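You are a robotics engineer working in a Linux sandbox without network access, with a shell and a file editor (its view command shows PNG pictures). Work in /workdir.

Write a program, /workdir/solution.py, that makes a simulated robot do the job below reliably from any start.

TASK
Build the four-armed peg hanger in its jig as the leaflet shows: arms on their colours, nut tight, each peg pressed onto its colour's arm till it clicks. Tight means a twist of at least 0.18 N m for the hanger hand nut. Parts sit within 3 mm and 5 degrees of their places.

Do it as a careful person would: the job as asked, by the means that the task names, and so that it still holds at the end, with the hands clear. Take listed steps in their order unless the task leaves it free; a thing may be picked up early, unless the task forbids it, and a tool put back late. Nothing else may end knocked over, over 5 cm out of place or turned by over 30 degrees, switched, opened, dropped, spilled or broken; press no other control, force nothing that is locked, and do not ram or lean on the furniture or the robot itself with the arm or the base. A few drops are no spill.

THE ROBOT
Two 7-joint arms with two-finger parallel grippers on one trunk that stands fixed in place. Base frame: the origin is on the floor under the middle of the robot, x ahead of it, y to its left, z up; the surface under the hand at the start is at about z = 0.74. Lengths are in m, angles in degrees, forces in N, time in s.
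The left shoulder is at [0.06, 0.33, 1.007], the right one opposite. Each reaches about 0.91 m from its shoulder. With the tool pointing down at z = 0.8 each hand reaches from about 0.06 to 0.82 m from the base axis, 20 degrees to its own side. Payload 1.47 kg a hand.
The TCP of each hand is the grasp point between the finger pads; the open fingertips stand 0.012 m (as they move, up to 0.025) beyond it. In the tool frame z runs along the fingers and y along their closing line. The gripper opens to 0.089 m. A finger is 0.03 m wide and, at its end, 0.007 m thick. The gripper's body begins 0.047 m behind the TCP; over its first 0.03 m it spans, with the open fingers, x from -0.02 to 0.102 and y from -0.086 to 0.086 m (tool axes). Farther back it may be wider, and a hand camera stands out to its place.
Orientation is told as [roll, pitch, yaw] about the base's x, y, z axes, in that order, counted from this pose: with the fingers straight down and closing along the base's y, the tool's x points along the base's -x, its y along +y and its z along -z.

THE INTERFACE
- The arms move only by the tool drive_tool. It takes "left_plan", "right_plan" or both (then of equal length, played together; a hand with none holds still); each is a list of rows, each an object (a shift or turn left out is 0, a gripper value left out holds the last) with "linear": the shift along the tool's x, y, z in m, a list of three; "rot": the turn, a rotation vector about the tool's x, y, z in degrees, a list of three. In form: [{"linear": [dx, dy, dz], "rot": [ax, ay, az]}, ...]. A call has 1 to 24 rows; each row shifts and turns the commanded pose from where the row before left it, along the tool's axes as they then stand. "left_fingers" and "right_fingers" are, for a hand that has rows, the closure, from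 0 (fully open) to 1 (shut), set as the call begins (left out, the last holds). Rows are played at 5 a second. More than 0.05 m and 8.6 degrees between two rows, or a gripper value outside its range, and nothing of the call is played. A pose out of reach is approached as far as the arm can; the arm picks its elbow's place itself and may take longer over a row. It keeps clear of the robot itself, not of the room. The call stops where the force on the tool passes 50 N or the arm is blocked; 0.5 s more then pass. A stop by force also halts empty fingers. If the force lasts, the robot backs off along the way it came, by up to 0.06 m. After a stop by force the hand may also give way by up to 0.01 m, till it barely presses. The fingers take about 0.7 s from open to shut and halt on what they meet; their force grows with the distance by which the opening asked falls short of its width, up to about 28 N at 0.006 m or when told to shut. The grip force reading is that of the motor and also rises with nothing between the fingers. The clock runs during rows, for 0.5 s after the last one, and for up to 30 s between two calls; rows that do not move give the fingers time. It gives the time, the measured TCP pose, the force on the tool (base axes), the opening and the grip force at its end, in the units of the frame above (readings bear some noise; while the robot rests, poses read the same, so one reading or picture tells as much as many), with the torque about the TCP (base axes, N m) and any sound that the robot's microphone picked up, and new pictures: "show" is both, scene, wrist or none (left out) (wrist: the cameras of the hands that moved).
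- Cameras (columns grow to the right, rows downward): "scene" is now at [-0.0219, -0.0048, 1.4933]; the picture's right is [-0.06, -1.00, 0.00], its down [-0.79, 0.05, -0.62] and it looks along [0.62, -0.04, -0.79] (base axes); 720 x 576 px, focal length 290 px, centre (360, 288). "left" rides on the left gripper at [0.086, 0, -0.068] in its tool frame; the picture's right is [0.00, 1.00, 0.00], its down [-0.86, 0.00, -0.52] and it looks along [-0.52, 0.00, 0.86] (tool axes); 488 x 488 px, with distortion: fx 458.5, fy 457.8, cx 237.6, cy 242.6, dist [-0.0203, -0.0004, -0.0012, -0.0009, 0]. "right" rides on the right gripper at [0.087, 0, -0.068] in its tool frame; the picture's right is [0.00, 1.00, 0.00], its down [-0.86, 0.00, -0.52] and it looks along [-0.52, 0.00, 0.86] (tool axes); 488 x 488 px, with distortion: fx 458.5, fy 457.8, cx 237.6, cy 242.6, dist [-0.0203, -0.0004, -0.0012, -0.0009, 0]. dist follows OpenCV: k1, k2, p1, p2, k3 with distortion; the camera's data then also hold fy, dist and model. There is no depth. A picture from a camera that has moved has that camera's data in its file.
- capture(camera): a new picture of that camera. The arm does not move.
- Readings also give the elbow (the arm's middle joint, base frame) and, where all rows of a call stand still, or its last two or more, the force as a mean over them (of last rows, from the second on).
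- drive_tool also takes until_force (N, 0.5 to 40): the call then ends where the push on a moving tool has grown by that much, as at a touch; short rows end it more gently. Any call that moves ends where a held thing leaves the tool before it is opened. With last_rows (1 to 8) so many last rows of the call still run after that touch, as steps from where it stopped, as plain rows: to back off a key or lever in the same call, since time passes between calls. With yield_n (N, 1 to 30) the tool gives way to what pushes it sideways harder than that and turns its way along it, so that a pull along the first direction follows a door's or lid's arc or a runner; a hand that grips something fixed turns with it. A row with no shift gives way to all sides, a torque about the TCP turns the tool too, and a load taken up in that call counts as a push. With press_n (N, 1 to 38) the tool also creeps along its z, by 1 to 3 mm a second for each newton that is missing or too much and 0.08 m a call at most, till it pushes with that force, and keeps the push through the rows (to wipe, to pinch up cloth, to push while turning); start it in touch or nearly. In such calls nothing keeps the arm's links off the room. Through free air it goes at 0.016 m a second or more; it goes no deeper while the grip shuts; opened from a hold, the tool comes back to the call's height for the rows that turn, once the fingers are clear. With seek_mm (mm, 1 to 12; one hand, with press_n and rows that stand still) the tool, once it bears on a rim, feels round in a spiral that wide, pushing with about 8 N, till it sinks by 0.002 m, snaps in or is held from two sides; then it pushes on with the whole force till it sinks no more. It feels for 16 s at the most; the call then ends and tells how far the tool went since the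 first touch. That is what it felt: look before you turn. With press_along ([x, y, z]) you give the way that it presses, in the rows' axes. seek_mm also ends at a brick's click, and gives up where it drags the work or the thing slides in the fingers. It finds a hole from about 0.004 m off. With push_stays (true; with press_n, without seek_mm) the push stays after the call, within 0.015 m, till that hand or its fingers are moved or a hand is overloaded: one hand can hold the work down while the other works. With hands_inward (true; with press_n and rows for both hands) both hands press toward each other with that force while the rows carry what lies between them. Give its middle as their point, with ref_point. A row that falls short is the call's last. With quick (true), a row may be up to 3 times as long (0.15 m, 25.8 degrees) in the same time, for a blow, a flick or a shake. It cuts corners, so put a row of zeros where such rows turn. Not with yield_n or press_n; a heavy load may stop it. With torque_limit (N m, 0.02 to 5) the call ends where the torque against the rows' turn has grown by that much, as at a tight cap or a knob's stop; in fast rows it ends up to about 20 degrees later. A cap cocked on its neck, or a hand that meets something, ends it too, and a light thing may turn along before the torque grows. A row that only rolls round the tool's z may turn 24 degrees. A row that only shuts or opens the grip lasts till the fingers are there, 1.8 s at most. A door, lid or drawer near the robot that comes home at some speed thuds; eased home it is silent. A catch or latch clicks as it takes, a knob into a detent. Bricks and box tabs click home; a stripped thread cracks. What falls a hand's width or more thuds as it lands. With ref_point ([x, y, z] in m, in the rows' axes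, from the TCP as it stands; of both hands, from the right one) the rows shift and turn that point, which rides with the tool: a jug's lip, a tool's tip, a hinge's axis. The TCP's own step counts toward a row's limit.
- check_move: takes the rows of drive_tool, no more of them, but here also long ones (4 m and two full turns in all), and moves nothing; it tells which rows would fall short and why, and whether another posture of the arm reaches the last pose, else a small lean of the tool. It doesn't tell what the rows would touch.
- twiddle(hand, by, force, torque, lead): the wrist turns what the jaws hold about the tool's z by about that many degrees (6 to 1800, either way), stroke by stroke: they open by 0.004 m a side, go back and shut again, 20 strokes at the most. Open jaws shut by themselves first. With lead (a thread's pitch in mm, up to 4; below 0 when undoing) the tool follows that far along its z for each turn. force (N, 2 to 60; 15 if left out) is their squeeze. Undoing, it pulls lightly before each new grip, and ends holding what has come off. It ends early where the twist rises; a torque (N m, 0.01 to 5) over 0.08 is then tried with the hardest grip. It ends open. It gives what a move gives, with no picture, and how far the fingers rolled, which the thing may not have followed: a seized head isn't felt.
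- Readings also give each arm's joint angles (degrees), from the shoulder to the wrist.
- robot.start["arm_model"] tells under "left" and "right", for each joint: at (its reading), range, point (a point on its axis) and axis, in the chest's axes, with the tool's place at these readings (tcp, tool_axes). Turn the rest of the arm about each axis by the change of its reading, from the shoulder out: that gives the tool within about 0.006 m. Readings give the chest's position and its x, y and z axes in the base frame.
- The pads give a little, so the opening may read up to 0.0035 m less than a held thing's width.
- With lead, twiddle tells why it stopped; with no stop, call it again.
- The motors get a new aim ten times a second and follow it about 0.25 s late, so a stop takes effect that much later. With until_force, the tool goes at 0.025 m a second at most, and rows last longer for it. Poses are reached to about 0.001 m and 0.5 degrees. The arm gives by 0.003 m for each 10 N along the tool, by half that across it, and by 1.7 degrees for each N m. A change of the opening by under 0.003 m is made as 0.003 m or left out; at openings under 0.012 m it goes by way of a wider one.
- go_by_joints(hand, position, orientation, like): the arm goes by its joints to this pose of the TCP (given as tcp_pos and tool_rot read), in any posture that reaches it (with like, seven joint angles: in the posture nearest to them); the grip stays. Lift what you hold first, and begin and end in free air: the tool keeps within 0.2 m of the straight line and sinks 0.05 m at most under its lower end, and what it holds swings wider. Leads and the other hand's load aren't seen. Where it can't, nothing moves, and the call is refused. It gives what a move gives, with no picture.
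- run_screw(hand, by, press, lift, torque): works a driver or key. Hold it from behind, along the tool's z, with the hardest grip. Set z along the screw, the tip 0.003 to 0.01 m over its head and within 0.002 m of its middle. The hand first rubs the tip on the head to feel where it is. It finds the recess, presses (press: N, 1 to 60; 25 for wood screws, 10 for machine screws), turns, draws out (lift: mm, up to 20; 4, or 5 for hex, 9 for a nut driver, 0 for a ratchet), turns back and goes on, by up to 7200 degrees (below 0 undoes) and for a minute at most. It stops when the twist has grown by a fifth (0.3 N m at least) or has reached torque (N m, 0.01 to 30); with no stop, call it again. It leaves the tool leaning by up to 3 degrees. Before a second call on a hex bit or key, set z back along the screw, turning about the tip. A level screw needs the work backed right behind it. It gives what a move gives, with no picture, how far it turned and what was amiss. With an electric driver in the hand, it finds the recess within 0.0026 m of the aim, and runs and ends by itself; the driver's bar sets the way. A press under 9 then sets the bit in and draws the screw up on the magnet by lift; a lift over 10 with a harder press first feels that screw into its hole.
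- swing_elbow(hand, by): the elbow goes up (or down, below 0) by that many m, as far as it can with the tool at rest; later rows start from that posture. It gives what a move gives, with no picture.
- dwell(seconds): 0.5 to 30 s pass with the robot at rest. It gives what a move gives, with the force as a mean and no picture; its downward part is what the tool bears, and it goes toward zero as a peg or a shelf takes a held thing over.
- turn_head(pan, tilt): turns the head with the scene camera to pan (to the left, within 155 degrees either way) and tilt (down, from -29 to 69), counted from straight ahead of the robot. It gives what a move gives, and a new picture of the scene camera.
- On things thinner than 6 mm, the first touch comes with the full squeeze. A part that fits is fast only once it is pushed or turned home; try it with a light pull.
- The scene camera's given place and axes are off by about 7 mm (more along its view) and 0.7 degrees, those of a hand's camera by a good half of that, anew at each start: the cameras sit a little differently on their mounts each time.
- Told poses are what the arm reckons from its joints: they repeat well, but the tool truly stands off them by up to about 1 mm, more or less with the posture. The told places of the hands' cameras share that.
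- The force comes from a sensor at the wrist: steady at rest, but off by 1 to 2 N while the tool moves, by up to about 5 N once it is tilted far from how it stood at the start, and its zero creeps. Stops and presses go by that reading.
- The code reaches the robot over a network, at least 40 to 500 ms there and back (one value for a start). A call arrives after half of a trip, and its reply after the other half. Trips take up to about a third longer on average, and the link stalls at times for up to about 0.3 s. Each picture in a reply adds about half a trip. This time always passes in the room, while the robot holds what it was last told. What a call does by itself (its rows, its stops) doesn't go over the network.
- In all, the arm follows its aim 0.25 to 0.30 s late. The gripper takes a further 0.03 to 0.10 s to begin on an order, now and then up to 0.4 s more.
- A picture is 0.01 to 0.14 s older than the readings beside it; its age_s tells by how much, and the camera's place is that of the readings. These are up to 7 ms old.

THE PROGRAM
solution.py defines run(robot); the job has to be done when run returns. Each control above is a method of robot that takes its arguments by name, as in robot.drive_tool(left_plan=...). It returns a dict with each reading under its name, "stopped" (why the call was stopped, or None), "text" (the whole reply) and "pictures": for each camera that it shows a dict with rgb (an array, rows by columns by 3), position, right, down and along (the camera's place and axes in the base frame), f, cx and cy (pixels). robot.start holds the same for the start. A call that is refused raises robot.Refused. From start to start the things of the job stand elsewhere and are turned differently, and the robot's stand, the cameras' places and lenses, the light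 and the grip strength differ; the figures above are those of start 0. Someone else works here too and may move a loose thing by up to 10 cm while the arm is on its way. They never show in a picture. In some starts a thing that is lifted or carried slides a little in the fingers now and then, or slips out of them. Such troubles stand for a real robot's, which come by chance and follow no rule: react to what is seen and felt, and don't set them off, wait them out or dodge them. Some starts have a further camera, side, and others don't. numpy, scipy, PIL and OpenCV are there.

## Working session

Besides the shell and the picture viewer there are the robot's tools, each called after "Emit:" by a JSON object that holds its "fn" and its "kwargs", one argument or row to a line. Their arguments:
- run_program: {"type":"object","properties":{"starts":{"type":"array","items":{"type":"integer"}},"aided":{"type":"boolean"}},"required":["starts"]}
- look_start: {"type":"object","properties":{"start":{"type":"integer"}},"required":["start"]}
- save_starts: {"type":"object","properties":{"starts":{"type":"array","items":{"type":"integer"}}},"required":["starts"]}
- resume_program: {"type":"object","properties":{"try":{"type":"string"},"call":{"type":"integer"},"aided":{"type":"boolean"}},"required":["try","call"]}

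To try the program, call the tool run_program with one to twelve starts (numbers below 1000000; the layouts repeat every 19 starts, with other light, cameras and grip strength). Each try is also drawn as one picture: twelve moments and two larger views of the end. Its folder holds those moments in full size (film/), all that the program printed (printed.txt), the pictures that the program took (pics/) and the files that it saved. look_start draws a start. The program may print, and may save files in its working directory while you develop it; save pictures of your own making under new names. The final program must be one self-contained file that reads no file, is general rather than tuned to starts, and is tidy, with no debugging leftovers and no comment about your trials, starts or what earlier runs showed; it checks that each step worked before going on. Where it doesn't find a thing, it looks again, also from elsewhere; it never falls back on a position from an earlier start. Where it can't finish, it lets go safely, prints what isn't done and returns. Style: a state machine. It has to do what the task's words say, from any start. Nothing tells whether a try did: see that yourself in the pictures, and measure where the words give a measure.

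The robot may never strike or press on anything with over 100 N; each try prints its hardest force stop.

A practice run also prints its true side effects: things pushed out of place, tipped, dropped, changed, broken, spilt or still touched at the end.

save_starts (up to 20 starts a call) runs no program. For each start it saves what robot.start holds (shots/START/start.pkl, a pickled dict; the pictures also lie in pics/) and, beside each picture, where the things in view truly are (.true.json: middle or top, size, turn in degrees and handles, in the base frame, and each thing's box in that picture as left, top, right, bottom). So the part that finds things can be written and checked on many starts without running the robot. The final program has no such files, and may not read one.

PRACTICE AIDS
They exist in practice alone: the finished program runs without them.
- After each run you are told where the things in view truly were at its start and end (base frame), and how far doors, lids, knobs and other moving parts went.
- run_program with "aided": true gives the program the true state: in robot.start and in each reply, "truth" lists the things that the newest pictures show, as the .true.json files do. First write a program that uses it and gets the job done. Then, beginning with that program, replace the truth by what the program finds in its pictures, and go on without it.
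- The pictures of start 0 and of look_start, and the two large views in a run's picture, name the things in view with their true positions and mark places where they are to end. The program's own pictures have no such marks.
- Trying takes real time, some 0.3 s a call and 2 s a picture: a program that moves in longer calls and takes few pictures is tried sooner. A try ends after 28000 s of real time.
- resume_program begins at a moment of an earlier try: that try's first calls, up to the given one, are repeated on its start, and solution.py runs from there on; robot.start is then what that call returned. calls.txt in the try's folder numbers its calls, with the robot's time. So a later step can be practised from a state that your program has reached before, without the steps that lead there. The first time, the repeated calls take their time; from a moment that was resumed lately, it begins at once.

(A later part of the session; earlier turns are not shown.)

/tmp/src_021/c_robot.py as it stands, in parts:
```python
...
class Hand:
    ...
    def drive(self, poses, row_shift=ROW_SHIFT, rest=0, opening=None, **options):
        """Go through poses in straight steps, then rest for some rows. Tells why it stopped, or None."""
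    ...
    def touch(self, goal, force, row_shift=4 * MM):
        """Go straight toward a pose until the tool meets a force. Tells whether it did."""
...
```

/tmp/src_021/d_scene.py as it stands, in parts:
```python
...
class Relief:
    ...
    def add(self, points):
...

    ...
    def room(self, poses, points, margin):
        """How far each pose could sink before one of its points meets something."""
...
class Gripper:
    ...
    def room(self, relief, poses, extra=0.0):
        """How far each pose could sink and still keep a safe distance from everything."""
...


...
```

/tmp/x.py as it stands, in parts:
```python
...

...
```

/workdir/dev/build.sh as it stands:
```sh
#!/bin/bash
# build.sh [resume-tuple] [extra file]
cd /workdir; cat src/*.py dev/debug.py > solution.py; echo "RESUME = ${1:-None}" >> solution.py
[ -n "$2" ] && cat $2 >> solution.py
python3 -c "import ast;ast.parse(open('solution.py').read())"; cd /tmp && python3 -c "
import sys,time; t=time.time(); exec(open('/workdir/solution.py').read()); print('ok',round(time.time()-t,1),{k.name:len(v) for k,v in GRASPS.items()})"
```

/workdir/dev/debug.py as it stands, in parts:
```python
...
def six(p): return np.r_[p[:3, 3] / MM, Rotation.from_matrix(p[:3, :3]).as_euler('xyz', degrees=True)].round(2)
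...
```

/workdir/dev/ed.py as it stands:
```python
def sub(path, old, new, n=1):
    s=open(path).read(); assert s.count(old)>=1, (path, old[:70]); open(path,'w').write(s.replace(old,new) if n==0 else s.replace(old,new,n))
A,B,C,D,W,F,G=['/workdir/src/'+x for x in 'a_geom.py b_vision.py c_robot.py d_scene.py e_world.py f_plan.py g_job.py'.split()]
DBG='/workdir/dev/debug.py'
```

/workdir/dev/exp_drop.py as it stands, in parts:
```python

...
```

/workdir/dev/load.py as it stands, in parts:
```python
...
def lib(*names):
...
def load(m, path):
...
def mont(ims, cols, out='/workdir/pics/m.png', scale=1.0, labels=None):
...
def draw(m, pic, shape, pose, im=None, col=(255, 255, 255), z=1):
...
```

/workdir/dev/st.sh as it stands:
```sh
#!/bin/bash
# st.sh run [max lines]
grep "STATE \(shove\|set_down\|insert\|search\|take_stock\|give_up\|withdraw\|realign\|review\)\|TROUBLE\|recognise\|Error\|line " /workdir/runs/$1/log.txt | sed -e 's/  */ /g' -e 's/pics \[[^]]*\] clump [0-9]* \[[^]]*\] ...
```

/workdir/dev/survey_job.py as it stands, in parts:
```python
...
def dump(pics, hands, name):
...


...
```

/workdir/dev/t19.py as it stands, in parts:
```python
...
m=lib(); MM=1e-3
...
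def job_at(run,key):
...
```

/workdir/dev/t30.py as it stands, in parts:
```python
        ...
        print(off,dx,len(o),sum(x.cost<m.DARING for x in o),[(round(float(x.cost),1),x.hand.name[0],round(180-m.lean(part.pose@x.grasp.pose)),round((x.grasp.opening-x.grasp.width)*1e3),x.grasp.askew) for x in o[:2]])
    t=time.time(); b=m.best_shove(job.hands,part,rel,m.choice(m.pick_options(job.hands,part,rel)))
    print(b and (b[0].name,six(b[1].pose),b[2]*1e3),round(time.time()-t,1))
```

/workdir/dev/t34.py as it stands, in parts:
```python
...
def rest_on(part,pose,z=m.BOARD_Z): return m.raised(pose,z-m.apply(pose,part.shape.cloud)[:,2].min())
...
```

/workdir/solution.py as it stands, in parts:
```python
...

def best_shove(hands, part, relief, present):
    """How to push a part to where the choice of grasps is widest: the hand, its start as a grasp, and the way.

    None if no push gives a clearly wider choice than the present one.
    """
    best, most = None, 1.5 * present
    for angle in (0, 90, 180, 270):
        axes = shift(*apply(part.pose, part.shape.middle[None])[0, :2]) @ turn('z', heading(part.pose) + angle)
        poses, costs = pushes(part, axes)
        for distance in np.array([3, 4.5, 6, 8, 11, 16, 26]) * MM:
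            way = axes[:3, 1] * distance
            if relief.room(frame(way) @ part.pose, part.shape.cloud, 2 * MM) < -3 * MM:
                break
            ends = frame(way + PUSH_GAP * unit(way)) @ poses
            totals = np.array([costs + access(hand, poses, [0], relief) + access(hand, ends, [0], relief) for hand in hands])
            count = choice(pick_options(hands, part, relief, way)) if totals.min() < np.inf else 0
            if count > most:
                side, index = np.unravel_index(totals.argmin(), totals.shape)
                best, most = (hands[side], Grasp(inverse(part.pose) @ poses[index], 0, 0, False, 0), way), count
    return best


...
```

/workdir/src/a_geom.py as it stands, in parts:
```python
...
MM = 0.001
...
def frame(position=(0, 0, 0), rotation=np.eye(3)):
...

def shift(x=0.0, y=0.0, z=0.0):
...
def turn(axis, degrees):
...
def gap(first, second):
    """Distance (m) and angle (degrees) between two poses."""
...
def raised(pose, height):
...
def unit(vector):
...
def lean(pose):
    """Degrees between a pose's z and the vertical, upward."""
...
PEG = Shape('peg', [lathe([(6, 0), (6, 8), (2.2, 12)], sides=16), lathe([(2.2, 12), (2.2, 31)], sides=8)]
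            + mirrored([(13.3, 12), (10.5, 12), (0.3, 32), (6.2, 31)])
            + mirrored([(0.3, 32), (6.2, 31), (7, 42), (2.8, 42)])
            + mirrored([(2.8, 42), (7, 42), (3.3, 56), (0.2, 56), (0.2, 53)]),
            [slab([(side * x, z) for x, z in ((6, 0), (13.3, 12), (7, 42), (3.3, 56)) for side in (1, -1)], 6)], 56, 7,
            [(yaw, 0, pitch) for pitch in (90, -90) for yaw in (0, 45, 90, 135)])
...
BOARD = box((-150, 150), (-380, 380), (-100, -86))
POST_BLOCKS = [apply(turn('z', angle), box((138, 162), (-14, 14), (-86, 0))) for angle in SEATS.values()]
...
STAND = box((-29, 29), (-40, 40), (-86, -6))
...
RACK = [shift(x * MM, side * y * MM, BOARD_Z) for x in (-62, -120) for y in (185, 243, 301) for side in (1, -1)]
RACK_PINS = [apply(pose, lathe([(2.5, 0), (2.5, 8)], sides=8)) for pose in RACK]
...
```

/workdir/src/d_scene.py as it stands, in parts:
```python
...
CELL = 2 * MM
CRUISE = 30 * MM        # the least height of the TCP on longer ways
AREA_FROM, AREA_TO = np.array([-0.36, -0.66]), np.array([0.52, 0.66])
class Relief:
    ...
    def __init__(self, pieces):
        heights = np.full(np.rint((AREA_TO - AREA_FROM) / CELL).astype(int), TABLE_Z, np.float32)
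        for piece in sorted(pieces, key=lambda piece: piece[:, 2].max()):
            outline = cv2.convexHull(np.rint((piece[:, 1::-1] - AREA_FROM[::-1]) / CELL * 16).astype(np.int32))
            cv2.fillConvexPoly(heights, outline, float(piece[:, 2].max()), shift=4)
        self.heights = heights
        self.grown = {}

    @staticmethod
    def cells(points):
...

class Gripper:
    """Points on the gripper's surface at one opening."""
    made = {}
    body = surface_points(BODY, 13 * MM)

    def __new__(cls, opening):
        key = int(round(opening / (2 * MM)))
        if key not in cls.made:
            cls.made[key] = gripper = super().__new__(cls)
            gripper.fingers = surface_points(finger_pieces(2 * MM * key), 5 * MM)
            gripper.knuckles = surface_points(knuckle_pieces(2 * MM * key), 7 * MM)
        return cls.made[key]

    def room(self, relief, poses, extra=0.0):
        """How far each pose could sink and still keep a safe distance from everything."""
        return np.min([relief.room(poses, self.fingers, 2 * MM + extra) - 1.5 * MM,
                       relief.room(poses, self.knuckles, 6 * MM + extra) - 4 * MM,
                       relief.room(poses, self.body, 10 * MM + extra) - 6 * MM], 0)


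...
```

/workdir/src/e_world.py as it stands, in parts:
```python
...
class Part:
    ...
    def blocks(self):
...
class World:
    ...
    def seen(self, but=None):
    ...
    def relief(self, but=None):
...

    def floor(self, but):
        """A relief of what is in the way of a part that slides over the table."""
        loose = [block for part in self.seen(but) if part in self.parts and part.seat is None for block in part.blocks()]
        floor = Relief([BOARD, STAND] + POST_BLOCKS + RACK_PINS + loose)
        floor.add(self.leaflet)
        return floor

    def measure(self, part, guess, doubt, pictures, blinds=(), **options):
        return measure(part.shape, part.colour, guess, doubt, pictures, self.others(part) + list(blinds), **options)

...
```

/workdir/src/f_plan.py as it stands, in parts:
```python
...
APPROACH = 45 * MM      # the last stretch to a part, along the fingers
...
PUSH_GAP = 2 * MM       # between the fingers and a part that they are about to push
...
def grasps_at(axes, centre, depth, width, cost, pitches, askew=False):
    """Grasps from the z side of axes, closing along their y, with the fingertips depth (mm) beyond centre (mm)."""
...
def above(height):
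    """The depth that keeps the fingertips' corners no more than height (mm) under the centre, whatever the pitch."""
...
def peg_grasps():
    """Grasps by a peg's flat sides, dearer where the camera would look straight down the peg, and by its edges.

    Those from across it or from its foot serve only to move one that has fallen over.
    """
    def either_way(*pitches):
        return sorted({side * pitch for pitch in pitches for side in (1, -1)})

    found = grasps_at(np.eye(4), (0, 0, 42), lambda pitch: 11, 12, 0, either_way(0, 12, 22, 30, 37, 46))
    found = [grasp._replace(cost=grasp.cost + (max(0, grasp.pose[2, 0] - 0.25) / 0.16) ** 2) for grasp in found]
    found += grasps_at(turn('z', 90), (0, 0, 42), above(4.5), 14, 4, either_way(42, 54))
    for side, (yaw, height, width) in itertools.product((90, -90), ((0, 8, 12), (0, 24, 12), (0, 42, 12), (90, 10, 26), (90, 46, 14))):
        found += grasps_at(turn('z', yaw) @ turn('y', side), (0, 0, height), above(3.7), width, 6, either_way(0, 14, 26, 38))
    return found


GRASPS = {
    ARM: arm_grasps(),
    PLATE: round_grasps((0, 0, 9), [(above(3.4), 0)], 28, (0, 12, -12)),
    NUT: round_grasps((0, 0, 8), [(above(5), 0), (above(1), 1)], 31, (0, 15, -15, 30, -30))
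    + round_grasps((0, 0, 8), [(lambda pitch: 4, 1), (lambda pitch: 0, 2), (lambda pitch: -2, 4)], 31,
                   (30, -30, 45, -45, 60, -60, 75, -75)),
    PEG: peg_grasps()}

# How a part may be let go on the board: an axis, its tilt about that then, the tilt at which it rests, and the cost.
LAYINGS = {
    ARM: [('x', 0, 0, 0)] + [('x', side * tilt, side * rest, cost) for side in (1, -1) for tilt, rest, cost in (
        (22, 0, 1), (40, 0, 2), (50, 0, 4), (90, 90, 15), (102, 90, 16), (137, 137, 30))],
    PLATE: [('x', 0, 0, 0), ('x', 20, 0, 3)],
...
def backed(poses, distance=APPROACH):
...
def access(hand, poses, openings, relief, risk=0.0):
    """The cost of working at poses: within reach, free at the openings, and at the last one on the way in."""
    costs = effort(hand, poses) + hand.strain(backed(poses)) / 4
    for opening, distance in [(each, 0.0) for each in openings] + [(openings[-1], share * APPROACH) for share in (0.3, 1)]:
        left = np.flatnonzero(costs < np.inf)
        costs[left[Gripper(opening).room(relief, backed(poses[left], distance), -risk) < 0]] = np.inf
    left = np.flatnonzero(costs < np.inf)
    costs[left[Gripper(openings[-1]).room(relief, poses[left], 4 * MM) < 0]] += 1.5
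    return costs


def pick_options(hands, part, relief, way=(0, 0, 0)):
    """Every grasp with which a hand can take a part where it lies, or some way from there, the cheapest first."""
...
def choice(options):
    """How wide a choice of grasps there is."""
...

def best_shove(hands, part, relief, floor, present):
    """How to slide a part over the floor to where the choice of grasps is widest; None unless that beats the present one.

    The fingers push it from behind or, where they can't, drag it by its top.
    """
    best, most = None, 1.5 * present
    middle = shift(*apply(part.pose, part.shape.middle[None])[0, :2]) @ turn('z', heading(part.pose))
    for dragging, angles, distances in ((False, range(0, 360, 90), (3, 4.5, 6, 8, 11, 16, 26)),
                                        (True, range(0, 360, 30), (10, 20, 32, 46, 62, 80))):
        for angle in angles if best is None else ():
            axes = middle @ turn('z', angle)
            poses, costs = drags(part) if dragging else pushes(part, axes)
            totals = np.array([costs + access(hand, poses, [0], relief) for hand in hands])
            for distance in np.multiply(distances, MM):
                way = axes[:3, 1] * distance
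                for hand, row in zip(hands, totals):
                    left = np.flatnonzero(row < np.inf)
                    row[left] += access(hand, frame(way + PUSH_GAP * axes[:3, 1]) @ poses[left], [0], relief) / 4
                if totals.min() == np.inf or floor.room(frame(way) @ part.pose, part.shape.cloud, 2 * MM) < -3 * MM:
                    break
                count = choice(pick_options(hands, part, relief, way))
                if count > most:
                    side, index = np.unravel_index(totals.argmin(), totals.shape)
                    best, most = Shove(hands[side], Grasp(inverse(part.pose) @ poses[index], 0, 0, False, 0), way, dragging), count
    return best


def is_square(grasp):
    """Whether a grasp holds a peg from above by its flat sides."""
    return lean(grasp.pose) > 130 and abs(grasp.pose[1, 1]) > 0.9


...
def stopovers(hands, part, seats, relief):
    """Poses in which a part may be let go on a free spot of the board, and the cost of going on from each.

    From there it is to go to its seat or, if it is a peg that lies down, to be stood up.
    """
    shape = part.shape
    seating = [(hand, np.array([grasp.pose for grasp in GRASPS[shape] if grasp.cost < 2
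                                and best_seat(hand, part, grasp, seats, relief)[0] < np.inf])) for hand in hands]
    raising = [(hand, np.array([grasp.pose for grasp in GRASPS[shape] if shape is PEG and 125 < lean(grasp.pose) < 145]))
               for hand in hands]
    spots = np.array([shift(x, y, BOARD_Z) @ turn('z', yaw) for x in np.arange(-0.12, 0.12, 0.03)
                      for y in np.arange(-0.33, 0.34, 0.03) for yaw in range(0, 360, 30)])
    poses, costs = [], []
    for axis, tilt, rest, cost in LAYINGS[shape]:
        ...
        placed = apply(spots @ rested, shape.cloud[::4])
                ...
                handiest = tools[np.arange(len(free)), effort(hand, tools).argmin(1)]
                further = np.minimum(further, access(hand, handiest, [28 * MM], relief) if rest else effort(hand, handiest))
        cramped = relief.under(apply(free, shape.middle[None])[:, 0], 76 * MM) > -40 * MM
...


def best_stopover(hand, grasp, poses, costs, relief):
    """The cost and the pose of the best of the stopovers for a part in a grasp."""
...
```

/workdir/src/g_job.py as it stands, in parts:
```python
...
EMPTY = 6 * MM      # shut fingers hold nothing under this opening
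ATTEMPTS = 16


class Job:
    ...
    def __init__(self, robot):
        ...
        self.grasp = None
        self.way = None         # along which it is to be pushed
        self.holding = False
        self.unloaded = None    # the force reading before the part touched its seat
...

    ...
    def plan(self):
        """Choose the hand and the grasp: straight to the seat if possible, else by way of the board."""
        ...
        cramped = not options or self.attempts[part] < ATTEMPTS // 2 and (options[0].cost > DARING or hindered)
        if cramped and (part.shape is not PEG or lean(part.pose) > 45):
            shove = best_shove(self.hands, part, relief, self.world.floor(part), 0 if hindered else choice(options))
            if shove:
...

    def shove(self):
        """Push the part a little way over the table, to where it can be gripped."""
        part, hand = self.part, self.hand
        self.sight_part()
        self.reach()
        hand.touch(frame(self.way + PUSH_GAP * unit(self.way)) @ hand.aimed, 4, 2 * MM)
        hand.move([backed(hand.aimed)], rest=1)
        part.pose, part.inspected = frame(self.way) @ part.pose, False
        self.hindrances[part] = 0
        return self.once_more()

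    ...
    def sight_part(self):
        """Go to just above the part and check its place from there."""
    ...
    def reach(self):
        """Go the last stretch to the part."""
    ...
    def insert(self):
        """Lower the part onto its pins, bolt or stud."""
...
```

```bash
cd /workdir && python3 - <<'E'
import sys; sys.path.insert(0,'dev')
from ed import *
sub(F,"125 < lean(grasp.pose) < 145","129 < lean(grasp.pose) < 145")
sub(F,"either_way(0, 14, 26, 38)","either_way(0, 14, 27, 40)")
sub(F,"lean(grasp.pose) > 130 and abs","lean(grasp.pose) > 132 and abs")
sub(F,"    found += grasps_at(turn('z', 90), (0, 0, 42), above(4.5), 14, 4, either_way(42, 54))\n","    found += grasps_at(turn('z', 90), (0, 0, 42), above(4.5), 14, 4, either_way(42))\n")
sub(G,'''        self.sight_part()
        self.reach()
        hand.touch(frame(self.way + PUSH_GAP * unit(self.way)) @ hand.aimed, 4, 2 * MM)
''','''        self.sight_part()
        self.reach()
        if self.dragging:
            hand.touch(raised(hand.aimed, -18 * MM), 2, 2 * MM)
            hand.drive([raised(hand.aimed, -DRAG_DEPTH)], rest=1)
        hand.touch(frame(self.way + PUSH_GAP * unit(self.way)) @ hand.aimed, 6 if self.dragging else 4, 2 * MM)
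''')
sub(G,"        self.way = None         # along which it is to be pushed\n","        self.way = None         # along which it is to be pushed or dragged\n        self.dragging = False\n")
sub(G,'"""Push the part a little way over','"""Push or drag the part a little way over')
sub(G,"ATTEMPTS = 16\n","DRAG_DEPTH = 1.2 * MM       # how hard the fingers bear on a part that they drag\nATTEMPTS = 16\n")
E
(OMP_NUM_THREADS=1 python3 dev/t35.py 3 40 > /tmp/a.txt & OMP_NUM_THREADS=1 python3 dev/t35.py 2 40 > /tmp/b.txt; wait); cat /tmp/a.txt /tmp/b.txt | grep -c SEAT; cat /tmp/a.txt /tmp/b.txt | grep -v SEAT; cat /tmp/a.txt /tmp/b.txt | grep SEAT | grep -c "lay9. .*lay9"; sed -n 50,92p runs/021_start75/log.txt | cut -c1-170
```

```text
65
3 1 0.511 [-43.  36.] head 105 edge NOGRASP 1
3 17 0.661 [  66. -146.] head -44 edge drag80 r90/t5/w12+14 lay95 r90/t5/w12+14 lay95 r90/t5/w12+14 lay95 r90/t5/w12+14 lay95 r90/t5/w12+14 lay95 r90/t5/w12+14 lay95 LOOP 14
3 18 0.411 [-62.  61.] head 151 flat NOGRASP 1
3 25 0.511 [-71. -60.] head -7 flat NOGRASP 1
3 28 0.511 [-66. -51.] head -3 flat NOGRASP 1
3 29 0.661 [11. 59.] head -15 edge NOGRASP 1
3 33 0.611 [-61.  71.] head 124 flat NOGRASP 1
3 34 0.511 [-52. -98.] head -15 flat drag80 r90/t0/w14+14 lay90 r90/t0/w14+14 lay90 r90/t0/w14+14 lay90 r90/t0/w14+14 lay90 r90/t0/w14+14 lay90 r90/t0/w14+14 lay90 LOOP 14
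3 36 0.411 [-54.  79.] head -25 flat NOGRASP 1
3 38 0.561 [ -26. -188.] head -125 flat r90/t0/w26+14 lay90 r90/t0/w14+14 lay90 r90/t0/w14+14 lay90 r90/t0/w14+14 lay90 r90/t0/w14+14 lay90 r90/t0/w14+14 lay90 r90/t0/w14+14 lay90 LOOP 12
2 8 0.561 [-80.  69.] head 92 flat NOGRASP 1
2 20 0.561 [-33. 127.] head 154 flat drag32 r90/t0/w14+14 lay90 r90/t0/w14+14 lay90 r90/t0/w14+14 lay90 r90/t0/w14+14 lay90 r90/t0/w14+14 lay90 r90/t0/w14+14 lay90 LOOP 14
2 26 0.561 [ -67. -245.] head 176 flat r90/t0/w14+14 lay90 r90/t0/w14+14 lay90 r90/t0/w14+14 lay90 r90/t0/w14+14 lay90 r90/t0/w14+14 lay90 r90/t0/w14+14 lay90 r90/t0/w14+14 lay90 LOOP 13
2 33 0.611 [68. 40.] head -66 edge NOGRASP 1
2 38 0.561 [  67. -157.] head -31 flat push26 r76/t14/w14+14 lay90 r90/t0/w14+14 lay90 r90/t0/w14+14 lay90 r90/t0/w14+14 lay90 r90/t0/w14+14 lay90 r90/t0/w14+14 lay90 LOOP 11
3
STATE plan #547 yellow peg
  grasp right [  0.    21.69  66.09 180.    42.    90.  ] askew False w 0.014 0.028 cpu 0.3
STATE pick #547 yellow peg
    #548 t986.9 r 13 fingers=0.69 [0.4776, -0.1742, 0.8695]  F [0.4, 0.3, 0.1] T [-0.05, 0.06, -0.04] w 0.0276 0.0 
    #549 t990.5 r 14 fingers=0.69 [0.4603, -0.1468, 0.8123]  F [0.5, 0.4, 0.2] T [-0.07, 0.09, -0.09] w 0.0276 0.0 
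   pic 8 #550 off [-0.63  0.72  0.07] J [-15.9, 23.5, 61.0, 138.6, -86.1, 67.4, 141.8]
   measure yellow peg pics [8] sup 0.87 n 137 pose [-121.92 -175.59  -78.68   90.96   -1.4  -124.99] step [ 0.19 -0.03  0.96  0.41 -0.05 -0.34]
    #551 t992.1 r 2  [0.4729, -0.1577, 0.7949]  F [0.8, 0.3, 0.2] T [-0.06, 0.13, -0.11] w 0.0276 0.0 
    #552 t993.2 r 2  [0.4726, -0.1571, 0.7962]  F [0.6, 0.4, 0.0] T [-0.07, 0.08, -0.09] w 0.0276 0.1 
    #553 t995.2 r 6 l_force=5 [0.4867, -0.1669, 0.7816]  F [0.5, 0.5, 0.0] T [-0.09, 0.08, -0.11] w 0.0276 0.0 
    #554 t996.7 r 2 fingers=1.0 [0.4866, -0.1671, 0.7815]  F [0.6, 0.3, 0.0] T [-0.07, 0.09, -0.09] w 0.0123 27.7 
    #555 t998.0 r 3 l_force=12 [0.4864, -0.1671, 0.7956]  F [0.4, 0.5, 0.0] T [-0.08, 0.08, -0.1] w 0.0123 27.4 
    #556 t999.2 r 2  [0.4865, -0.1671, 0.8156]  F [0.4, 0.2, -0.1] T [-0.06, 0.07, -0.07] w 0.0123 28.0 
   pic 9 #557 off [-0.23  0.99 -0.23] J [-19.1, 23.1, 59.3, 137.8, -89.5, 64.9, 140.0]
   measure yellow peg pics [9] sup 0.75 n 130 pose [-121.65 -175.1   -44.81   91.     -1.43 -125.05] step [-0.09 -0.45 -0.13  0.01  0.02  0.  ]
   measure yellow peg pics [9] sup 0.76 n 134 pose [-122.06 -174.83  -43.     92.28   -1.35 -124.95] step [-0.08 -0.29 -1.06  0.13  1.3   0.01]
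  grasp right [  0.45  21.86  65.68 180.    42.    90.  ] askew False w 0.014 0.028 cpu 0.2
STATE deliver #557 yellow peg
  grasp right [  0.45  21.86  65.68 180.    42.    90.  ] askew False w 0.014 0.028 cpu 0.0
STATE set_down #557 yellow peg
    #558 t1003.5 r 15  [0.6252, -0.2167, 0.8844]  F [0.4, 0.7, 0.3] T [-0.07, 0.06, -0.01] w 0.0123 27.5 
    #559 t1006.9 r 13  [0.7407, -0.2589, 0.8418]  F [0.1, 0.8, 0.2] T [-0.08, 0.0, -0.08] w 0.0123 27.7 ELBOW [0.2788, -0.466, 1.156]
    #560 t1008.4 r swing_elbow by=0.04 [0.7404, -0.2581, 0.842]  F [0.3, 0.9, 0.1] T [-0.09, 0.0, -0.05] w 0.0123 28.0 
   pic 10 #561 off [-0.28 -0.65 -0.08] J [-19.0, 41.8, 21.8, 91.4, 40.8, 36.7, 84.2]
   measure yellow peg pics [10] sup 0.67 n 116 pose [  89.29 -211.13  -63.31    0.23   -0.05  150.13] step [ 0.02  0.   -0.01  0.03  0.07  0.07]
   measure yellow peg pics [10] sup 0.66 n 117 pose [  88.88 -211.74  -63.24    1.91   -0.05  150.1 ] step [-0.82  0.06  0.29  0.05  1.75  0.1 ]
    #562 t1010.0 r 1  [0.7412, -0.2564, 0.8287]  F [0.3, 0.8, 0.4] T [-0.1, 0.03, -0.05] w 0.0123 28.2 
    #563 t1012.1 r 8 l_force=2 [0.7413, -0.2565, 0.8208]  F [0.6, 0.9, 0.8] T [-0.1, 0.0, -0.05] w 0.0123 28.2 stopped in row 7 (right hand): TOUCH
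    #564 t1013.5 r 2 fingers=0.79 [0.7412, -0.2566, 0.8207]  F [0.2, 0.6, 0.2] T [-0.07, -0.01, -0.04] w 0.018 0.0 
    #565 t1014.6 r 2 fingers=0.73 [0.7413, -0.2566, 0.8208]  F [0.2, 0.6, 0.4] T [-0.09, 0.0, -0.05] w 0.024 0.1 
    #566 t1015.9 r 2 fingers=0.66 [0.7405, -0.2568, 0.8205]  F [0.4, 0.7, 0.3] T [-0.07, 0.03, -0.03] w 0.03 0.0 
    #567 t1017.3 r 3  [0.7362, -0.2657, 0.8306]  F [0.3, 0.9, 0.1] T [-0.08, 0.0, -0.06] w 0.03 0.0 
    #568 t1018.5 r 2  [0.7256, -0.2837, 0.8536]  F [0.4, 0.7, 0.2] T [-0.06, 0.02, -0.04] w 0.03 0.1 
STATE examine #568 yellow peg
    #569 t1021.4 r 10  [0.7393, -0.249, 0.8775]  F [0.1, 0.8, 0.3] T [-0.1, 0.01, -0.04] w 0.03 0.0 
    #570 t1022.9 r 2 fingers=0.0 [0.7391, -0.2487, 0.8775]  F [0.3, 0.7, 0.1] T [-0.1, 0.04, -0.03] w 0.0885 0.2 
   pic 11 #571 off [ 0.06  0.48 -0.04] J [2.9, 38.4, 4.8, 81.1, -1.6, 48.8, 82.3]
    #572 t1026.3 r 12  [0.7391, -0.2376, 0.8782]  F [0.4, 0.7, -0.1] T [-0.08, 0.06, -0.03] w 0.0888 0.0 
   pic 12 #573 off [ 0.16  0.78 -0.16] J [-9.2, 40.6, 22.8, 80.6, -16.9, 49.9, 1.4]
    #574 t1029.8 r 12  [0.727, -0.2385, 0.8754]  F [0.4, 0.7, 0.1] T [-0.09, 0.06, -0.02] w 0.0888 0.1 
   pic 13 #575 off [-0.14  0.77  0.12] J [-20.6, 42.6, 38.2, 83.9, -29.8, 51.4, -81.2]
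   recognise yellow peg pics [11, 12, 13] clump 1107 [  91. -209.  -58.] sup 0.88 n 186 pose [  90.52 -207.85  -84.67   -0.11   -0.14  -31.79]
   measure yellow peg pics [11, 12, 13] sup 0.82 n 177 pose [  90.48 -207.84  -85.88    0.01   -0.04  -31.71] step [-0.05 -0.01  0.12  0.01 -0.04  0.08]
```

```bash
cd /workdir && cat > dev/t36.py <<'E'
import sys; sys.path.insert(0,'dev')
from t34 import *
job=job_at('021_start75',(640,'plan')); w,part=job.world,job.part
for h in job.hands: h.jig=m.shift(.561-h.jig[0,3],.02-h.jig[1,3])@h.jig
part.pose=rest_on(part,m.shift(-.067,-.245)@m.turn('z',176+90)@m.turn('x',90)@m.frame(-m.PEG.middle))
for i in range(2):
    job.plan(); g=job.grasp; part.pose=None; rel=w.relief(); stops=m.stopovers(job.hands,part,job.seats,rel)
    c,pose=m.best_stopover(job.hand,g,*stops,rel); part.pose=rest_on(part,pose); print(job.hand.name,c,six(part.pose))
    opts=m.pick_options(job.hands,part,rel); print(len(opts))
    for k,o in enumerate(opts):
        if k<2 or m.lean(o.grasp.pose)>125:
            c,p=m.best_stopover(o.hand,o.grasp,*stops,rel); print('  ',k,o.hand.name,round(o.cost,1),round(float(m.lean(o.grasp.pose))),o.grasp.width,round(c,1),None if p is None else round(float(m.lean(p))))
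E
python3 dev/t36.py
```

```text
right 21.77777777777777 [ 104.   -264.25  -80.     90.      0.   -150.  ]
23
   0 right 6.5 90 0.014 21.8 90
   1 right 6.5 90 0.014 21.8 90
   20 right 9.6 130 0.026000000000000002 23.6 90
right 21.77777777777777 [ 104.   -264.25  -80.     90.      0.   -150.  ]
23
   0 right 6.5 90 0.014 21.8 90
   1 right 6.5 90 0.014 21.8 90
   20 right 9.6 130 0.026000000000000002 23.6 90
```

```bash
cd /workdir && python3 - <<'E'
import sys; sys.path.insert(0,'dev')
from ed import *
sub(F,'''    raising = [(hand, np.array([grasp.pose for grasp in GRASPS[shape] if shape is PEG and 129 < lean(grasp.pose) < 145]))
               for hand in hands]
''','''    raising = [(hand, RAISING if shape is PEG else ()) for hand in hands]
''')
sub(F,"access(hand, handiest, [28 * MM], relief)","access(hand, handiest, RAISING_OPENINGS, relief)")
sub(F,"    PEG: peg_grasps()}\n","""    PEG: peg_grasps()}

# the tool poses, and the openings, with which a peg that lies down can be taken by its head and stood up
RAISING = np.array([grasp.pose for grasp in GRASPS[PEG] if 129 < lean(grasp.pose) < 135 and grasp.pose[2, 3] > 60 * MM])
RAISING_OPENINGS = 14 * MM, 28 * MM
""")
E
python3 - <<'E'
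import sys; sys.path.insert(0,'/workdir/dev')
from load import *
m=lib()
for g in m.RAISING: print(six(g))
E
python3 dev/t36.py
(OMP_NUM_THREADS=1 python3 dev/t35.py 3 40 > /tmp/a.txt & OMP_NUM_THREADS=1 python3 dev/t35.py 2 40 > /tmp/b.txt; wait); cat /tmp/a.txt /tmp/b.txt | grep -c SEAT; cat /tmp/a.txt /tmp/b.txt | grep -v SEAT; cat /tmp/a.txt /tmp/b.txt | grep SEAT | grep -c "lay9. .*lay9"
```

```text
[ 25.03   0.    63.   180.   -50.   180.  ]
[ 25.03  -0.    63.   180.    50.     0.  ]
[   0.     25.07   67.03 -180.    -50.    -90.  ]
[  0.    25.07  67.03 180.    50.    90.  ]
[-25.03   0.    63.   180.    50.   180.  ]
[-25.03  -0.    63.   180.   -50.    -0.  ]
[  -0.    -25.07   67.03 -180.     50.    -90.  ]
[ -0.   -25.07  67.03 180.   -50.    90.  ]
right 21.77777777777777 [ 104.   -324.25  -80.     90.      0.   -150.  ]
24
   0 right 6.5 90 0.014 21.8 90
   1 right 6.5 90 0.014 21.8 90
   20 right 9.6 130 0.014 2.9 0
   21 right 9.6 130 0.026000000000000002 23.6 90
right 2.9377777777777787 [  90. -210.  -86.    0.    0.  150.]
27
   0 right 0.5 180 0.012 0.2 0
   1 right 0.5 180 0.012 0.2 0
   2 right 0.8 168 0.012 0.3 0
   3 right 0.8 168 0.012 0.3 0
   4 right 0.8 168 0.012 0.3 0
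   5 right 0.8 168 0.012 0.3 0
   6 right 1.6 158 0.012 0.7 0
   7 right 1.7 158 0.012 0.7 0
   8 right 2.3 158 0.012 0.7 0
   9 right 2.3 158 0.012 0.7 0
   10 right 2.7 150 0.012 1.2 0
   11 left 2.9 158 0.012 0.5 0
   12 right 3.5 143 0.012 1.7 0
   13 left 4.4 158 0.012 0.5 0
   14 right 4.6 134 0.012 2.5 0
   15 left 5.1 150 0.012 1.0 0
   16 right 5.2 150 0.012 1.2 0
   17 left 6.5 150 0.012 1.0 0
   18 right 7.9 138 0.014 2.1 0
   19 right 7.9 138 0.014 2.1 0
   20 right 8.3 143 0.012 1.7 0
   21 right 10.6 130 0.012 2.9 0
   22 right 10.6 130 0.012 2.9 0
   23 right 10.6 130 0.014 2.9 0
   24 right 10.6 130 0.026000000000000002 2.9 0
   25 right 10.6 130 0.014 2.9 0
   26 right 13.2 134 0.012 2.5 0
71
3 1 0.511 [-43.  36.] head 105 edge NOGRASP 1
3 18 0.411 [-62.  61.] head 151 flat NOGRASP 1
3 25 0.511 [-71. -60.] head -7 flat NOGRASP 1
3 28 0.511 [-66. -51.] head -3 flat NOGRASP 1
3 29 0.661 [11. 59.] head -15 edge NOGRASP 1
3 33 0.611 [-61.  71.] head 124 flat NOGRASP 1
3 36 0.411 [-54.  79.] head -25 flat NOGRASP 1
2 8 0.561 [-80.  69.] head 92 flat NOGRASP 1
2 33 0.611 [68. 40.] head -66 edge NOGRASP 1
0
```

```bash
cd /workdir && python3 - <<'E'
import sys; sys.path.insert(0,'dev')
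from ed import *
sub(D,'''class Gripper:
''','''class Undercut(Relief):
    """A relief with room under the hanger: low points meet only the pieces that stand on the table."""

    def __init__(self, pieces, whole):
        super().__init__(pieces)
        self.whole = whole

    def under(self, points, margin):
        return np.where(points[..., 2] < UNDERSIDE, super().under(points, margin), self.whole.under(points, margin))


class Gripper:
''')
sub(D,'''        self.heights = heights
        self.grown = {}
''','''        self.heights = heights
        self.grown = {}
        self.whole = self       # what is met on a way from above
''')
sub(D,"CRUISE = 30 * MM ","UNDERSIDE = -16 * MM        # the height up to which there is room under the hanger\nCRUISE = 30 * MM ")
s=open(W).read(); a=s.index('    def floor('); b=s.index('    def measure(self')
s=s[:a]+'''    def undercut(self, but):
        loose = [block for part in self.seen(but) if part in self.parts and part.seat is None for block in part.blocks()]
        undercut = Undercut([BOARD, STAND] + POST_BLOCKS + RACK_PINS + loose, self.relief(but))
        undercut.add(self.leaflet)
        return undercut

'''+s[b:]; open(W,'w').write(s)
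sub(F,'''    for opening, distance in [(each, 0.0) for each in openings] + [(openings[-1], share * APPROACH) for share in (0.3, 1)]:
        left = np.flatnonzero(costs < np.inf)
        costs[left[Gripper(opening).room(relief, backed(poses[left], distance), -risk) < 0]] = np.inf
''','''    checks = [(each, 0, relief) for each in openings] + [(openings[-1], 0.3, relief), (openings[-1], 1, relief.whole)]
    for opening, share, things in checks:
        left = np.flatnonzero(costs < np.inf)
        costs[left[Gripper(opening).room(things, backed(poses[left], share * APPROACH), -risk) < 0]] = np.inf
''')
sub(F,"def best_shove(hands, part, relief, floor, present):\n    \"\"\"How to slide a part over the floor","def best_shove(hands, part, relief, present):\n    \"\"\"How to slide a part over the table")
sub(F,"floor.room(frame(way)","relief.room(frame(way)")
sub(F,"choice(pick_options(hands, part, relief, way))","choice(pick_options(hands, part, relief.whole, way))")
sub(G,"best_shove(self.hands, part, relief, self.world.floor(part), 0 if","best_shove(self.hands, part, self.world.undercut(part), 0 if")
sub('/workdir/dev/t30.py',"b=m.best_shove(job.hands,part,rel,","b=m.best_shove(job.hands,part,w.undercut(part),")
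E
(OMP_NUM_THREADS=1 python3 dev/t35.py 3 40 > /tmp/a.txt & OMP_NUM_THREADS=1 python3 dev/t35.py 2 40 > /tmp/b.txt; wait); cat /tmp/a.txt /tmp/b.txt | grep -c SEAT; cat /tmp/a.txt /tmp/b.txt | grep -v SEAT; cat /tmp/a.txt | grep "drag\|push"; python3 dev/t30.py
```

```text
78
3 1 0.511 [-43.  36.] head 105 edge NOGRASP 1
2 33 0.611 [68. 40.] head -66 edge NOGRASP 1
3 3 0.611 [-105.   -6.] head -44 edge push26 r130/t35/w12+5 lay95 r50/t45/w12+14 lay0 r12/t12/w12+14 SEAT 4
3 4 0.511 [ -84. -148.] head -19 flat drag80 r90/t0/w14+14 lay90 r50/t40/w14+14 lay0 r0/t0/w12+14 SEAT 5
3 5 0.661 [-68.  13.] head 74 edge drag80 l90/t5/w12+14 lay95 l50/t45/w12+14 lay0 l30/t30/w12+14 SEAT 6
3 9 0.611 [-57. 265.] head 178 flat drag46 l90/t0/w26+14 lay90 l50/t40/w14+14 lay0 l12/t12/w12+14 SEAT 4
3 10 0.511 [-79. -12.] head 84 flat drag80 l90/t0/w26+14 lay90 l50/t40/w14+14 lay0 l0/t0/w12+14 SEAT 6
3 12 0.411 [-62. 154.] head 95 flat push8 l90/t0/w14+14 lay90 l50/t40/w14+14 lay0 l0/t0/w12+14 SEAT 3
3 15 0.611 [ 17. -91.] head -168 flat drag80 r90/t0/w14+14 lay90 r50/t40/w14+14 lay0 r12/t12/w12+14 SEAT 5
3 16 0.511 [-102.  271.] head -103 flat push5 l63/t27/w14+5 lay90 l50/t40/w14+14 lay0 l0/t0/w12+14 SEAT 4
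3 17 0.661 [  66. -146.] head -44 edge drag80 r90/t5/w12+14 lay95 r50/t45/w12+14 lay0 r22/t22/w12+14 SEAT 8
3 18 0.411 [-62.  61.] head 151 flat drag80 r50/t40/w14+14 lay0 r0/t0/w12+14 SEAT 4
3 25 0.511 [-71. -60.] head -7 flat drag80 l90/t0/w26+14 lay90 l50/t40/w14+14 lay0 l0/t0/w12+14 SEAT 6
3 26 0.561 [ -43. -126.] head 55 edge drag32 l90/t5/w12+14 lay95 l50/t45/w12+14 lay0 l0/t0/w12+14 SEAT 9
3 28 0.511 [-66. -51.] head -3 flat drag80 l90/t0/w26+14 lay90 l50/t40/w14+14 lay0 l0/t0/w12+14 SEAT 6
3 29 0.661 [11. 59.] head -15 edge drag80 r117/t22/w12+14 lay95 r50/t45/w12+14 lay0 r22/t22/w12+14 SEAT 4
3 30 0.411 [  90. -138.] head -176 flat drag80 r90/t0/w26+14 lay90 r50/t40/w14+14 lay0 r0/t0/w12+14 SEAT 6
3 31 0.511 [-37.  72.] head 8 flat drag80 l90/t0/w14+14 lay90 l50/t40/w14+14 lay0 l0/t0/w12+14 SEAT 6
3 33 0.611 [-61.  71.] head 124 flat drag80 l90/t0/w14+14 lay90 l50/t40/w14+14 lay0 l12/t12/w12+14 SEAT 5
3 34 0.511 [-52. -98.] head -15 flat drag80 r90/t0/w14+14 lay90 r50/t40/w14+14 lay0 r0/t0/w12+14 SEAT 6
3 36 0.411 [-54.  79.] head -25 flat drag80 r90/t0/w14+14 lay90 r50/t40/w14+14 lay0 r0/t0/w12+14 SEAT 5
('right', array([ -5.89,  -6.88, -27.72,  36.94, -11.31, 171.6 ]), array([ 3.  , -0.01,  0.  ])) 3.8
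('right', array([ -5.89,  -6.88, -27.72,  36.94, -11.31, 171.6 ]), array([ 3.  , -0.01,  0.  ])) 3.7
('right', array([ -5.89,  -6.88, -27.72,  36.94, -11.31, 171.6 ]), array([ 3.  , -0.01,  0.  ])) 4.0
('right', array([ -5.9 , -10.41, -26.03,  44.97, -10.04, 170.12]), array([ 3.  , -0.01,  0.  ])) 4.3
('right', array([ -5.9 , -10.41, -26.03,  44.97, -10.04, 170.12]), array([ 4.5 , -0.02,  0.  ])) 4.1
('right', array([ -5.9 , -10.41, -26.03,  44.97, -10.04, 170.12]), array([ 4.5 , -0.02,  0.  ])) 4.3
('right', array([ -5.9 , -10.41, -26.03,  44.97, -10.04, 170.12]), array([ 6.  , -0.03,  0.  ])) 4.5
('right', array([ -5.9 , -10.41, -26.03,  44.97, -10.04, 170.12]), array([ 8.  , -0.03,  0.  ])) 4.8
```

```bash
cd /workdir && python3 - <<'E'
import sys; sys.path.insert(0,'dev')
from ed import *
sub(G,"if cramped and (part.shape is not PEG or lean(part.pose) > 45):","if cramped and all(gap(part.pose, pin)[0] > 3 * MM for pin in RACK):")
E
head -3 runs/021_start75/calls.txt; sed -n '638,642p' runs/021_start75/calls.txt | cut -c1-150; wc -l runs/021_start75/calls.txt
(echo "DROP_SHARES=(0.8,0.6,0.9,0.7,1.0,0.5,0.85); DROP_SHAPES=(PEG,)"; cat dev/exp_drop.py; echo '
_run = Job.run
def run2(self): DROP["done"].add(self.part); _run(self)
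Job.run = run2') > /tmp/x.py
dev/build.sh '("/workdir/runs/021_start75/dump.pkl", 640, "plan")' /tmp/x.py
```

```text
1 3.1 s drive_tool
2 6.2 s drive_tool
3 7.8 s drive_tool
638 1131.6 s capture
639 1135.2 s drive_tool
640 1135.5 s capture
641 1139.2 s drive_tool
642 1140.4 s drive_tool
838 runs/021_start75/calls.txt
ok 1.7 {'arm': 6060, 'clamp plate': 72, 'nut': 816, 'peg': 166}
```

Emit:
{"fn": "resume_program", "kwargs": {
  "try": "021_start75",
  "call": 640
}}

```text
start 75: the program ran to its end; ended at 1920 s after 422 calls; force stops 0; side effects: none; picture: runs/022_start75/film.png
truly, at the start (base frame, m): pink hanger arm middle [0.767, -0.292, 0.762], turned 166.0 degrees; yellow hanger arm middle [0.771, 0.153, 0.762], turned -166.0 degrees; blue hanger arm middle [0.721, 0.205, 0.762], turned 0.0 degrees; green hanger arm middle [0.741, -0.178, 0.762], turned -164.0 degrees; hanger clamp plate middle [0.546, 0.348, 0.761], turned -100.0 degrees; hanger hand nut middle [0.579, -0.401, 0.762], turned 67.0 degrees; pink hanger peg middle [0.599, -0.273, 0.782], turned 0.0 degrees; pink hanger peg middle [0.599, 0.155, 0.782], turned 0.0 degrees; pink hanger peg middle [0.541, -0.331, 0.782], turned 0.0 degrees; yellow hanger peg middle [0.541, 0.213, 0.782], turned 0.0 degrees; yellow hanger peg middle [0.541, -0.215, 0.782], turned 0.0 degrees; yellow hanger peg middle [0.599, 0.271, 0.782], turned 0.0 degrees; blue hanger peg middle [0.599, 0.213, 0.782], turned 0.0 degrees; blue hanger peg middle [0.541, 0.271, 0.782], turned 0.0 degrees; blue hanger peg middle [0.599, -0.215, 0.782], turned 0.0 degrees; green hanger peg middle [0.541, -0.273, 0.782], turned 0.0 degrees
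truly, at the end (base frame, m): pink hanger arm middle [0.724, -0.091, 0.847], turned -45.0 degrees; yellow hanger arm middle [0.724, 0.033, 0.847], turned 44.0 degrees; blue hanger arm middle [0.599, 0.034, 0.847], turned 135.0 degrees; green hanger arm middle [0.599, -0.091, 0.847], turned -135.0 degrees; hanger clamp plate middle [0.662, -0.028, 0.856], turned -43.0 degrees; hanger hand nut middle [0.661, -0.029, 0.871], turned -104.0 degrees; pink hanger peg middle [0.713, -0.081, 0.877], turned 135.0 degrees; pink hanger peg middle [0.742, -0.109, 0.877], turned -45.0 degrees; pink hanger peg middle [0.77, -0.138, 0.877], turned 135.0 degrees; yellow hanger peg middle [0.742, 0.051, 0.877], turned -135.0 degrees; yellow hanger peg middle [0.771, 0.079, 0.877], turned -136.0 degrees; yellow hanger peg middle [0.718, 0.02, 0.76], turned -164.0 degrees; blue hanger peg middle [0.599, 0.213, 0.782], turned 0.0 degrees; blue hanger peg middle [0.541, 0.271, 0.782], turned 0.0 degrees; blue hanger peg middle [0.599, -0.215, 0.782], turned 0.0 degrees; green hanger peg middle [0.541, -0.273, 0.782], turned 0.0 degrees
solution.py:1533: UserWarning: Gimbal lock detected. Setting third angle to zero since it is not possible to uniquely determine all angles.
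  state = state()
yellow peg: forced
yellow peg: no grasp reaches it
yellow peg: it is not where it was
yellow peg: no grasp reaches it
yellow peg: it is not where it was
yellow peg: it is not to be found
yellow peg: it is not to be found
Not fitted: yellow peg, blue peg, blue peg, blue peg, green peg, green peg, green peg
```

```bash
cd /workdir; grep "FORCED" runs/022_start75/log.txt; dev/st.sh 022_start75 50; grep -n "STATE plan" runs/022_start75/log.txt | head
```

```text
FORCED DROP yellow peg [  33.97   80.66   34.35    3.65   -6.18 -113.65]
STATE set_down #651 yellow peg
 recognise yellow peg  sup 0.95 n 303 pose [ 59.67 211.42 -70.28 -174.03 -85.09 83.91]
STATE set_down #678 yellow peg
 recognise yellow peg  sup 0.85 n 201 pose [ 29.86 271.02 -84.44 -0.02 0.21 -60.62]
STATE insert #712 yellow peg
STATE search #745 yellow peg
 recognise yellow peg  sup 0.62 n 148 pose [ 48.15 76.44 -78.82 -89.69 -0.19 -163.7 ]
TROUBLE Lost no grasp reaches it
TROUBLE Lost it is not where it was
STATE search #763 yellow peg
 recognise yellow peg  sup 0.61 n 140 pose [ 48.25 76.33 -78.89 -90.31 -0.13 -163.35]
TROUBLE Lost no grasp reaches it
STATE take_stock #778 yellow peg
 recognise yellow peg  sup 0.22 n 11 pose [ 300.96 -398.12 -84.98 92.81 10.1 -143.03]
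 recognise yellow peg  sup 0.73 n 120 pose [ 47.75 76.83 -76.2 -98.55 -1.83 -161.14]
TROUBLE Lost it is not where it was
STATE search #812 yellow peg
 recognise yellow peg  sup 0.23 n 36 pose [ 60.25 49.44 -78.85 79.61 -3.71 -150.93]
TROUBLE Trouble it is not to be found
STATE search #943 yellow peg
TROUBLE Trouble it is not to be found
STATE give_up #1061 yellow peg
STATE withdraw #1061 yellow peg
1:STATE plan #640 yellow peg
44:STATE plan #669 yellow peg
85:STATE plan #695 yellow peg
139:STATE plan #730 yellow peg
183:STATE plan #761 yellow peg
210:STATE plan #777 yellow peg
```

```bash
cd /workdir && sed -n '168,215p' runs/022_start75/log.txt | grep -v "^    #" | cut -c1-190; cat > dev/t37.py <<'E'
import sys; sys.path.insert(0,'dev')
from t34 import *
hands,pics,d=load(m,'runs/022_start75/dump.pkl')
job=job_at('022_start75',(761,'plan')); w,part=job.world,job.part
sel=[i for i,p in enumerate(d['pics']) if 745<p['call']<=763]
ims=[draw(m,pics[i],m.PEG,part.pose) for i in sel]
mont(ims,4,labels=sel)
E
python3 dev/t37.py
```

```text
   pic 19 #751 off [ 0.   -0.82 -0.2 ] J [11.5, 28.9, 17.1, 65.6, -6.9, 62.8, -3.2]
   pic 20 #753 off [-0.12 -0.61 -0.04] J [11.7, 18.5, -0.9, 81.1, 1.2, 68.4, 85.7]
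   pic 21 #755 off [ 0.21 -0.33  0.08] J [21.5, 31.5, -0.3, 101.8, 22.0, 26.3, 138.3]
   pic 22 #757 off [-0.07 -0.7  -0.44] J [13.2, 34.6, 5.9, 95.4, 23.3, 34.2, 120.1]
   pic 23 #761 off [-1.06 -0.8  -0.16] J [-2.4, 36.2, 24.0, 99.9, 29.7, 22.9, -71.0]
   recognise yellow peg pics [21, 22, 23] clump 408 [ 54.  60. -76.] sup 0.62 n 148 pose [  48.15   76.44  -78.82  -89.69   -0.19 -163.7 ]
STATE next_step #761 yellow peg
STATE plan #761 yellow peg
TROUBLE Lost no grasp reaches it
STATE recover #761 yellow peg
STATE next_step #762 yellow peg
STATE examine #762 yellow peg
TROUBLE Lost it is not where it was
STATE recover #762 yellow peg
STATE next_step #763 yellow peg
STATE search #763 yellow peg
   pic 24 #765 off [-0.15 -0.27 -0.15] J [12.7, 30.5, 31.3, 62.6, -15.2, 90.3, -125.1]
   pic 25 #768 off [ 0.17 -0.56 -0.01] J [21.0, 32.3, 5.6, 59.1, -7.8, 65.1, 11.9]
   pic 26 #770 off [ 0.09 -0.66  0.1 ] J [17.6, 21.8, -8.6, 76.8, 4.4, 69.7, 84.0]
   pic 27 #772 off [ 0.08 -0.56  0.19] J [26.8, 31.7, -6.4, 101.5, 27.8, 27.6, 134.4]
   pic 28 #774 off [ 0.68 -0.67  0.73] J [18.6, 34.5, -0.7, 95.3, 28.9, 35.5, 116.5]
   pic 29 #777 off [-0.13 -0.86  0.14] J [-15.2, 40.4, 38.2, 101.7, 8.9, 19.8, -57.3]
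   recognise yellow peg pics [27, 28, 29] clump 407 [ 54.  61. -76.] sup 0.61 n 140 pose [  48.25   76.33  -78.89  -90.31   -0.13 -163.35]
STATE next_step #777 yellow peg
STATE plan #777 yellow peg
TROUBLE Lost no grasp reaches it
STATE recover #777 yellow peg
STATE take_stock #778 yellow peg
```

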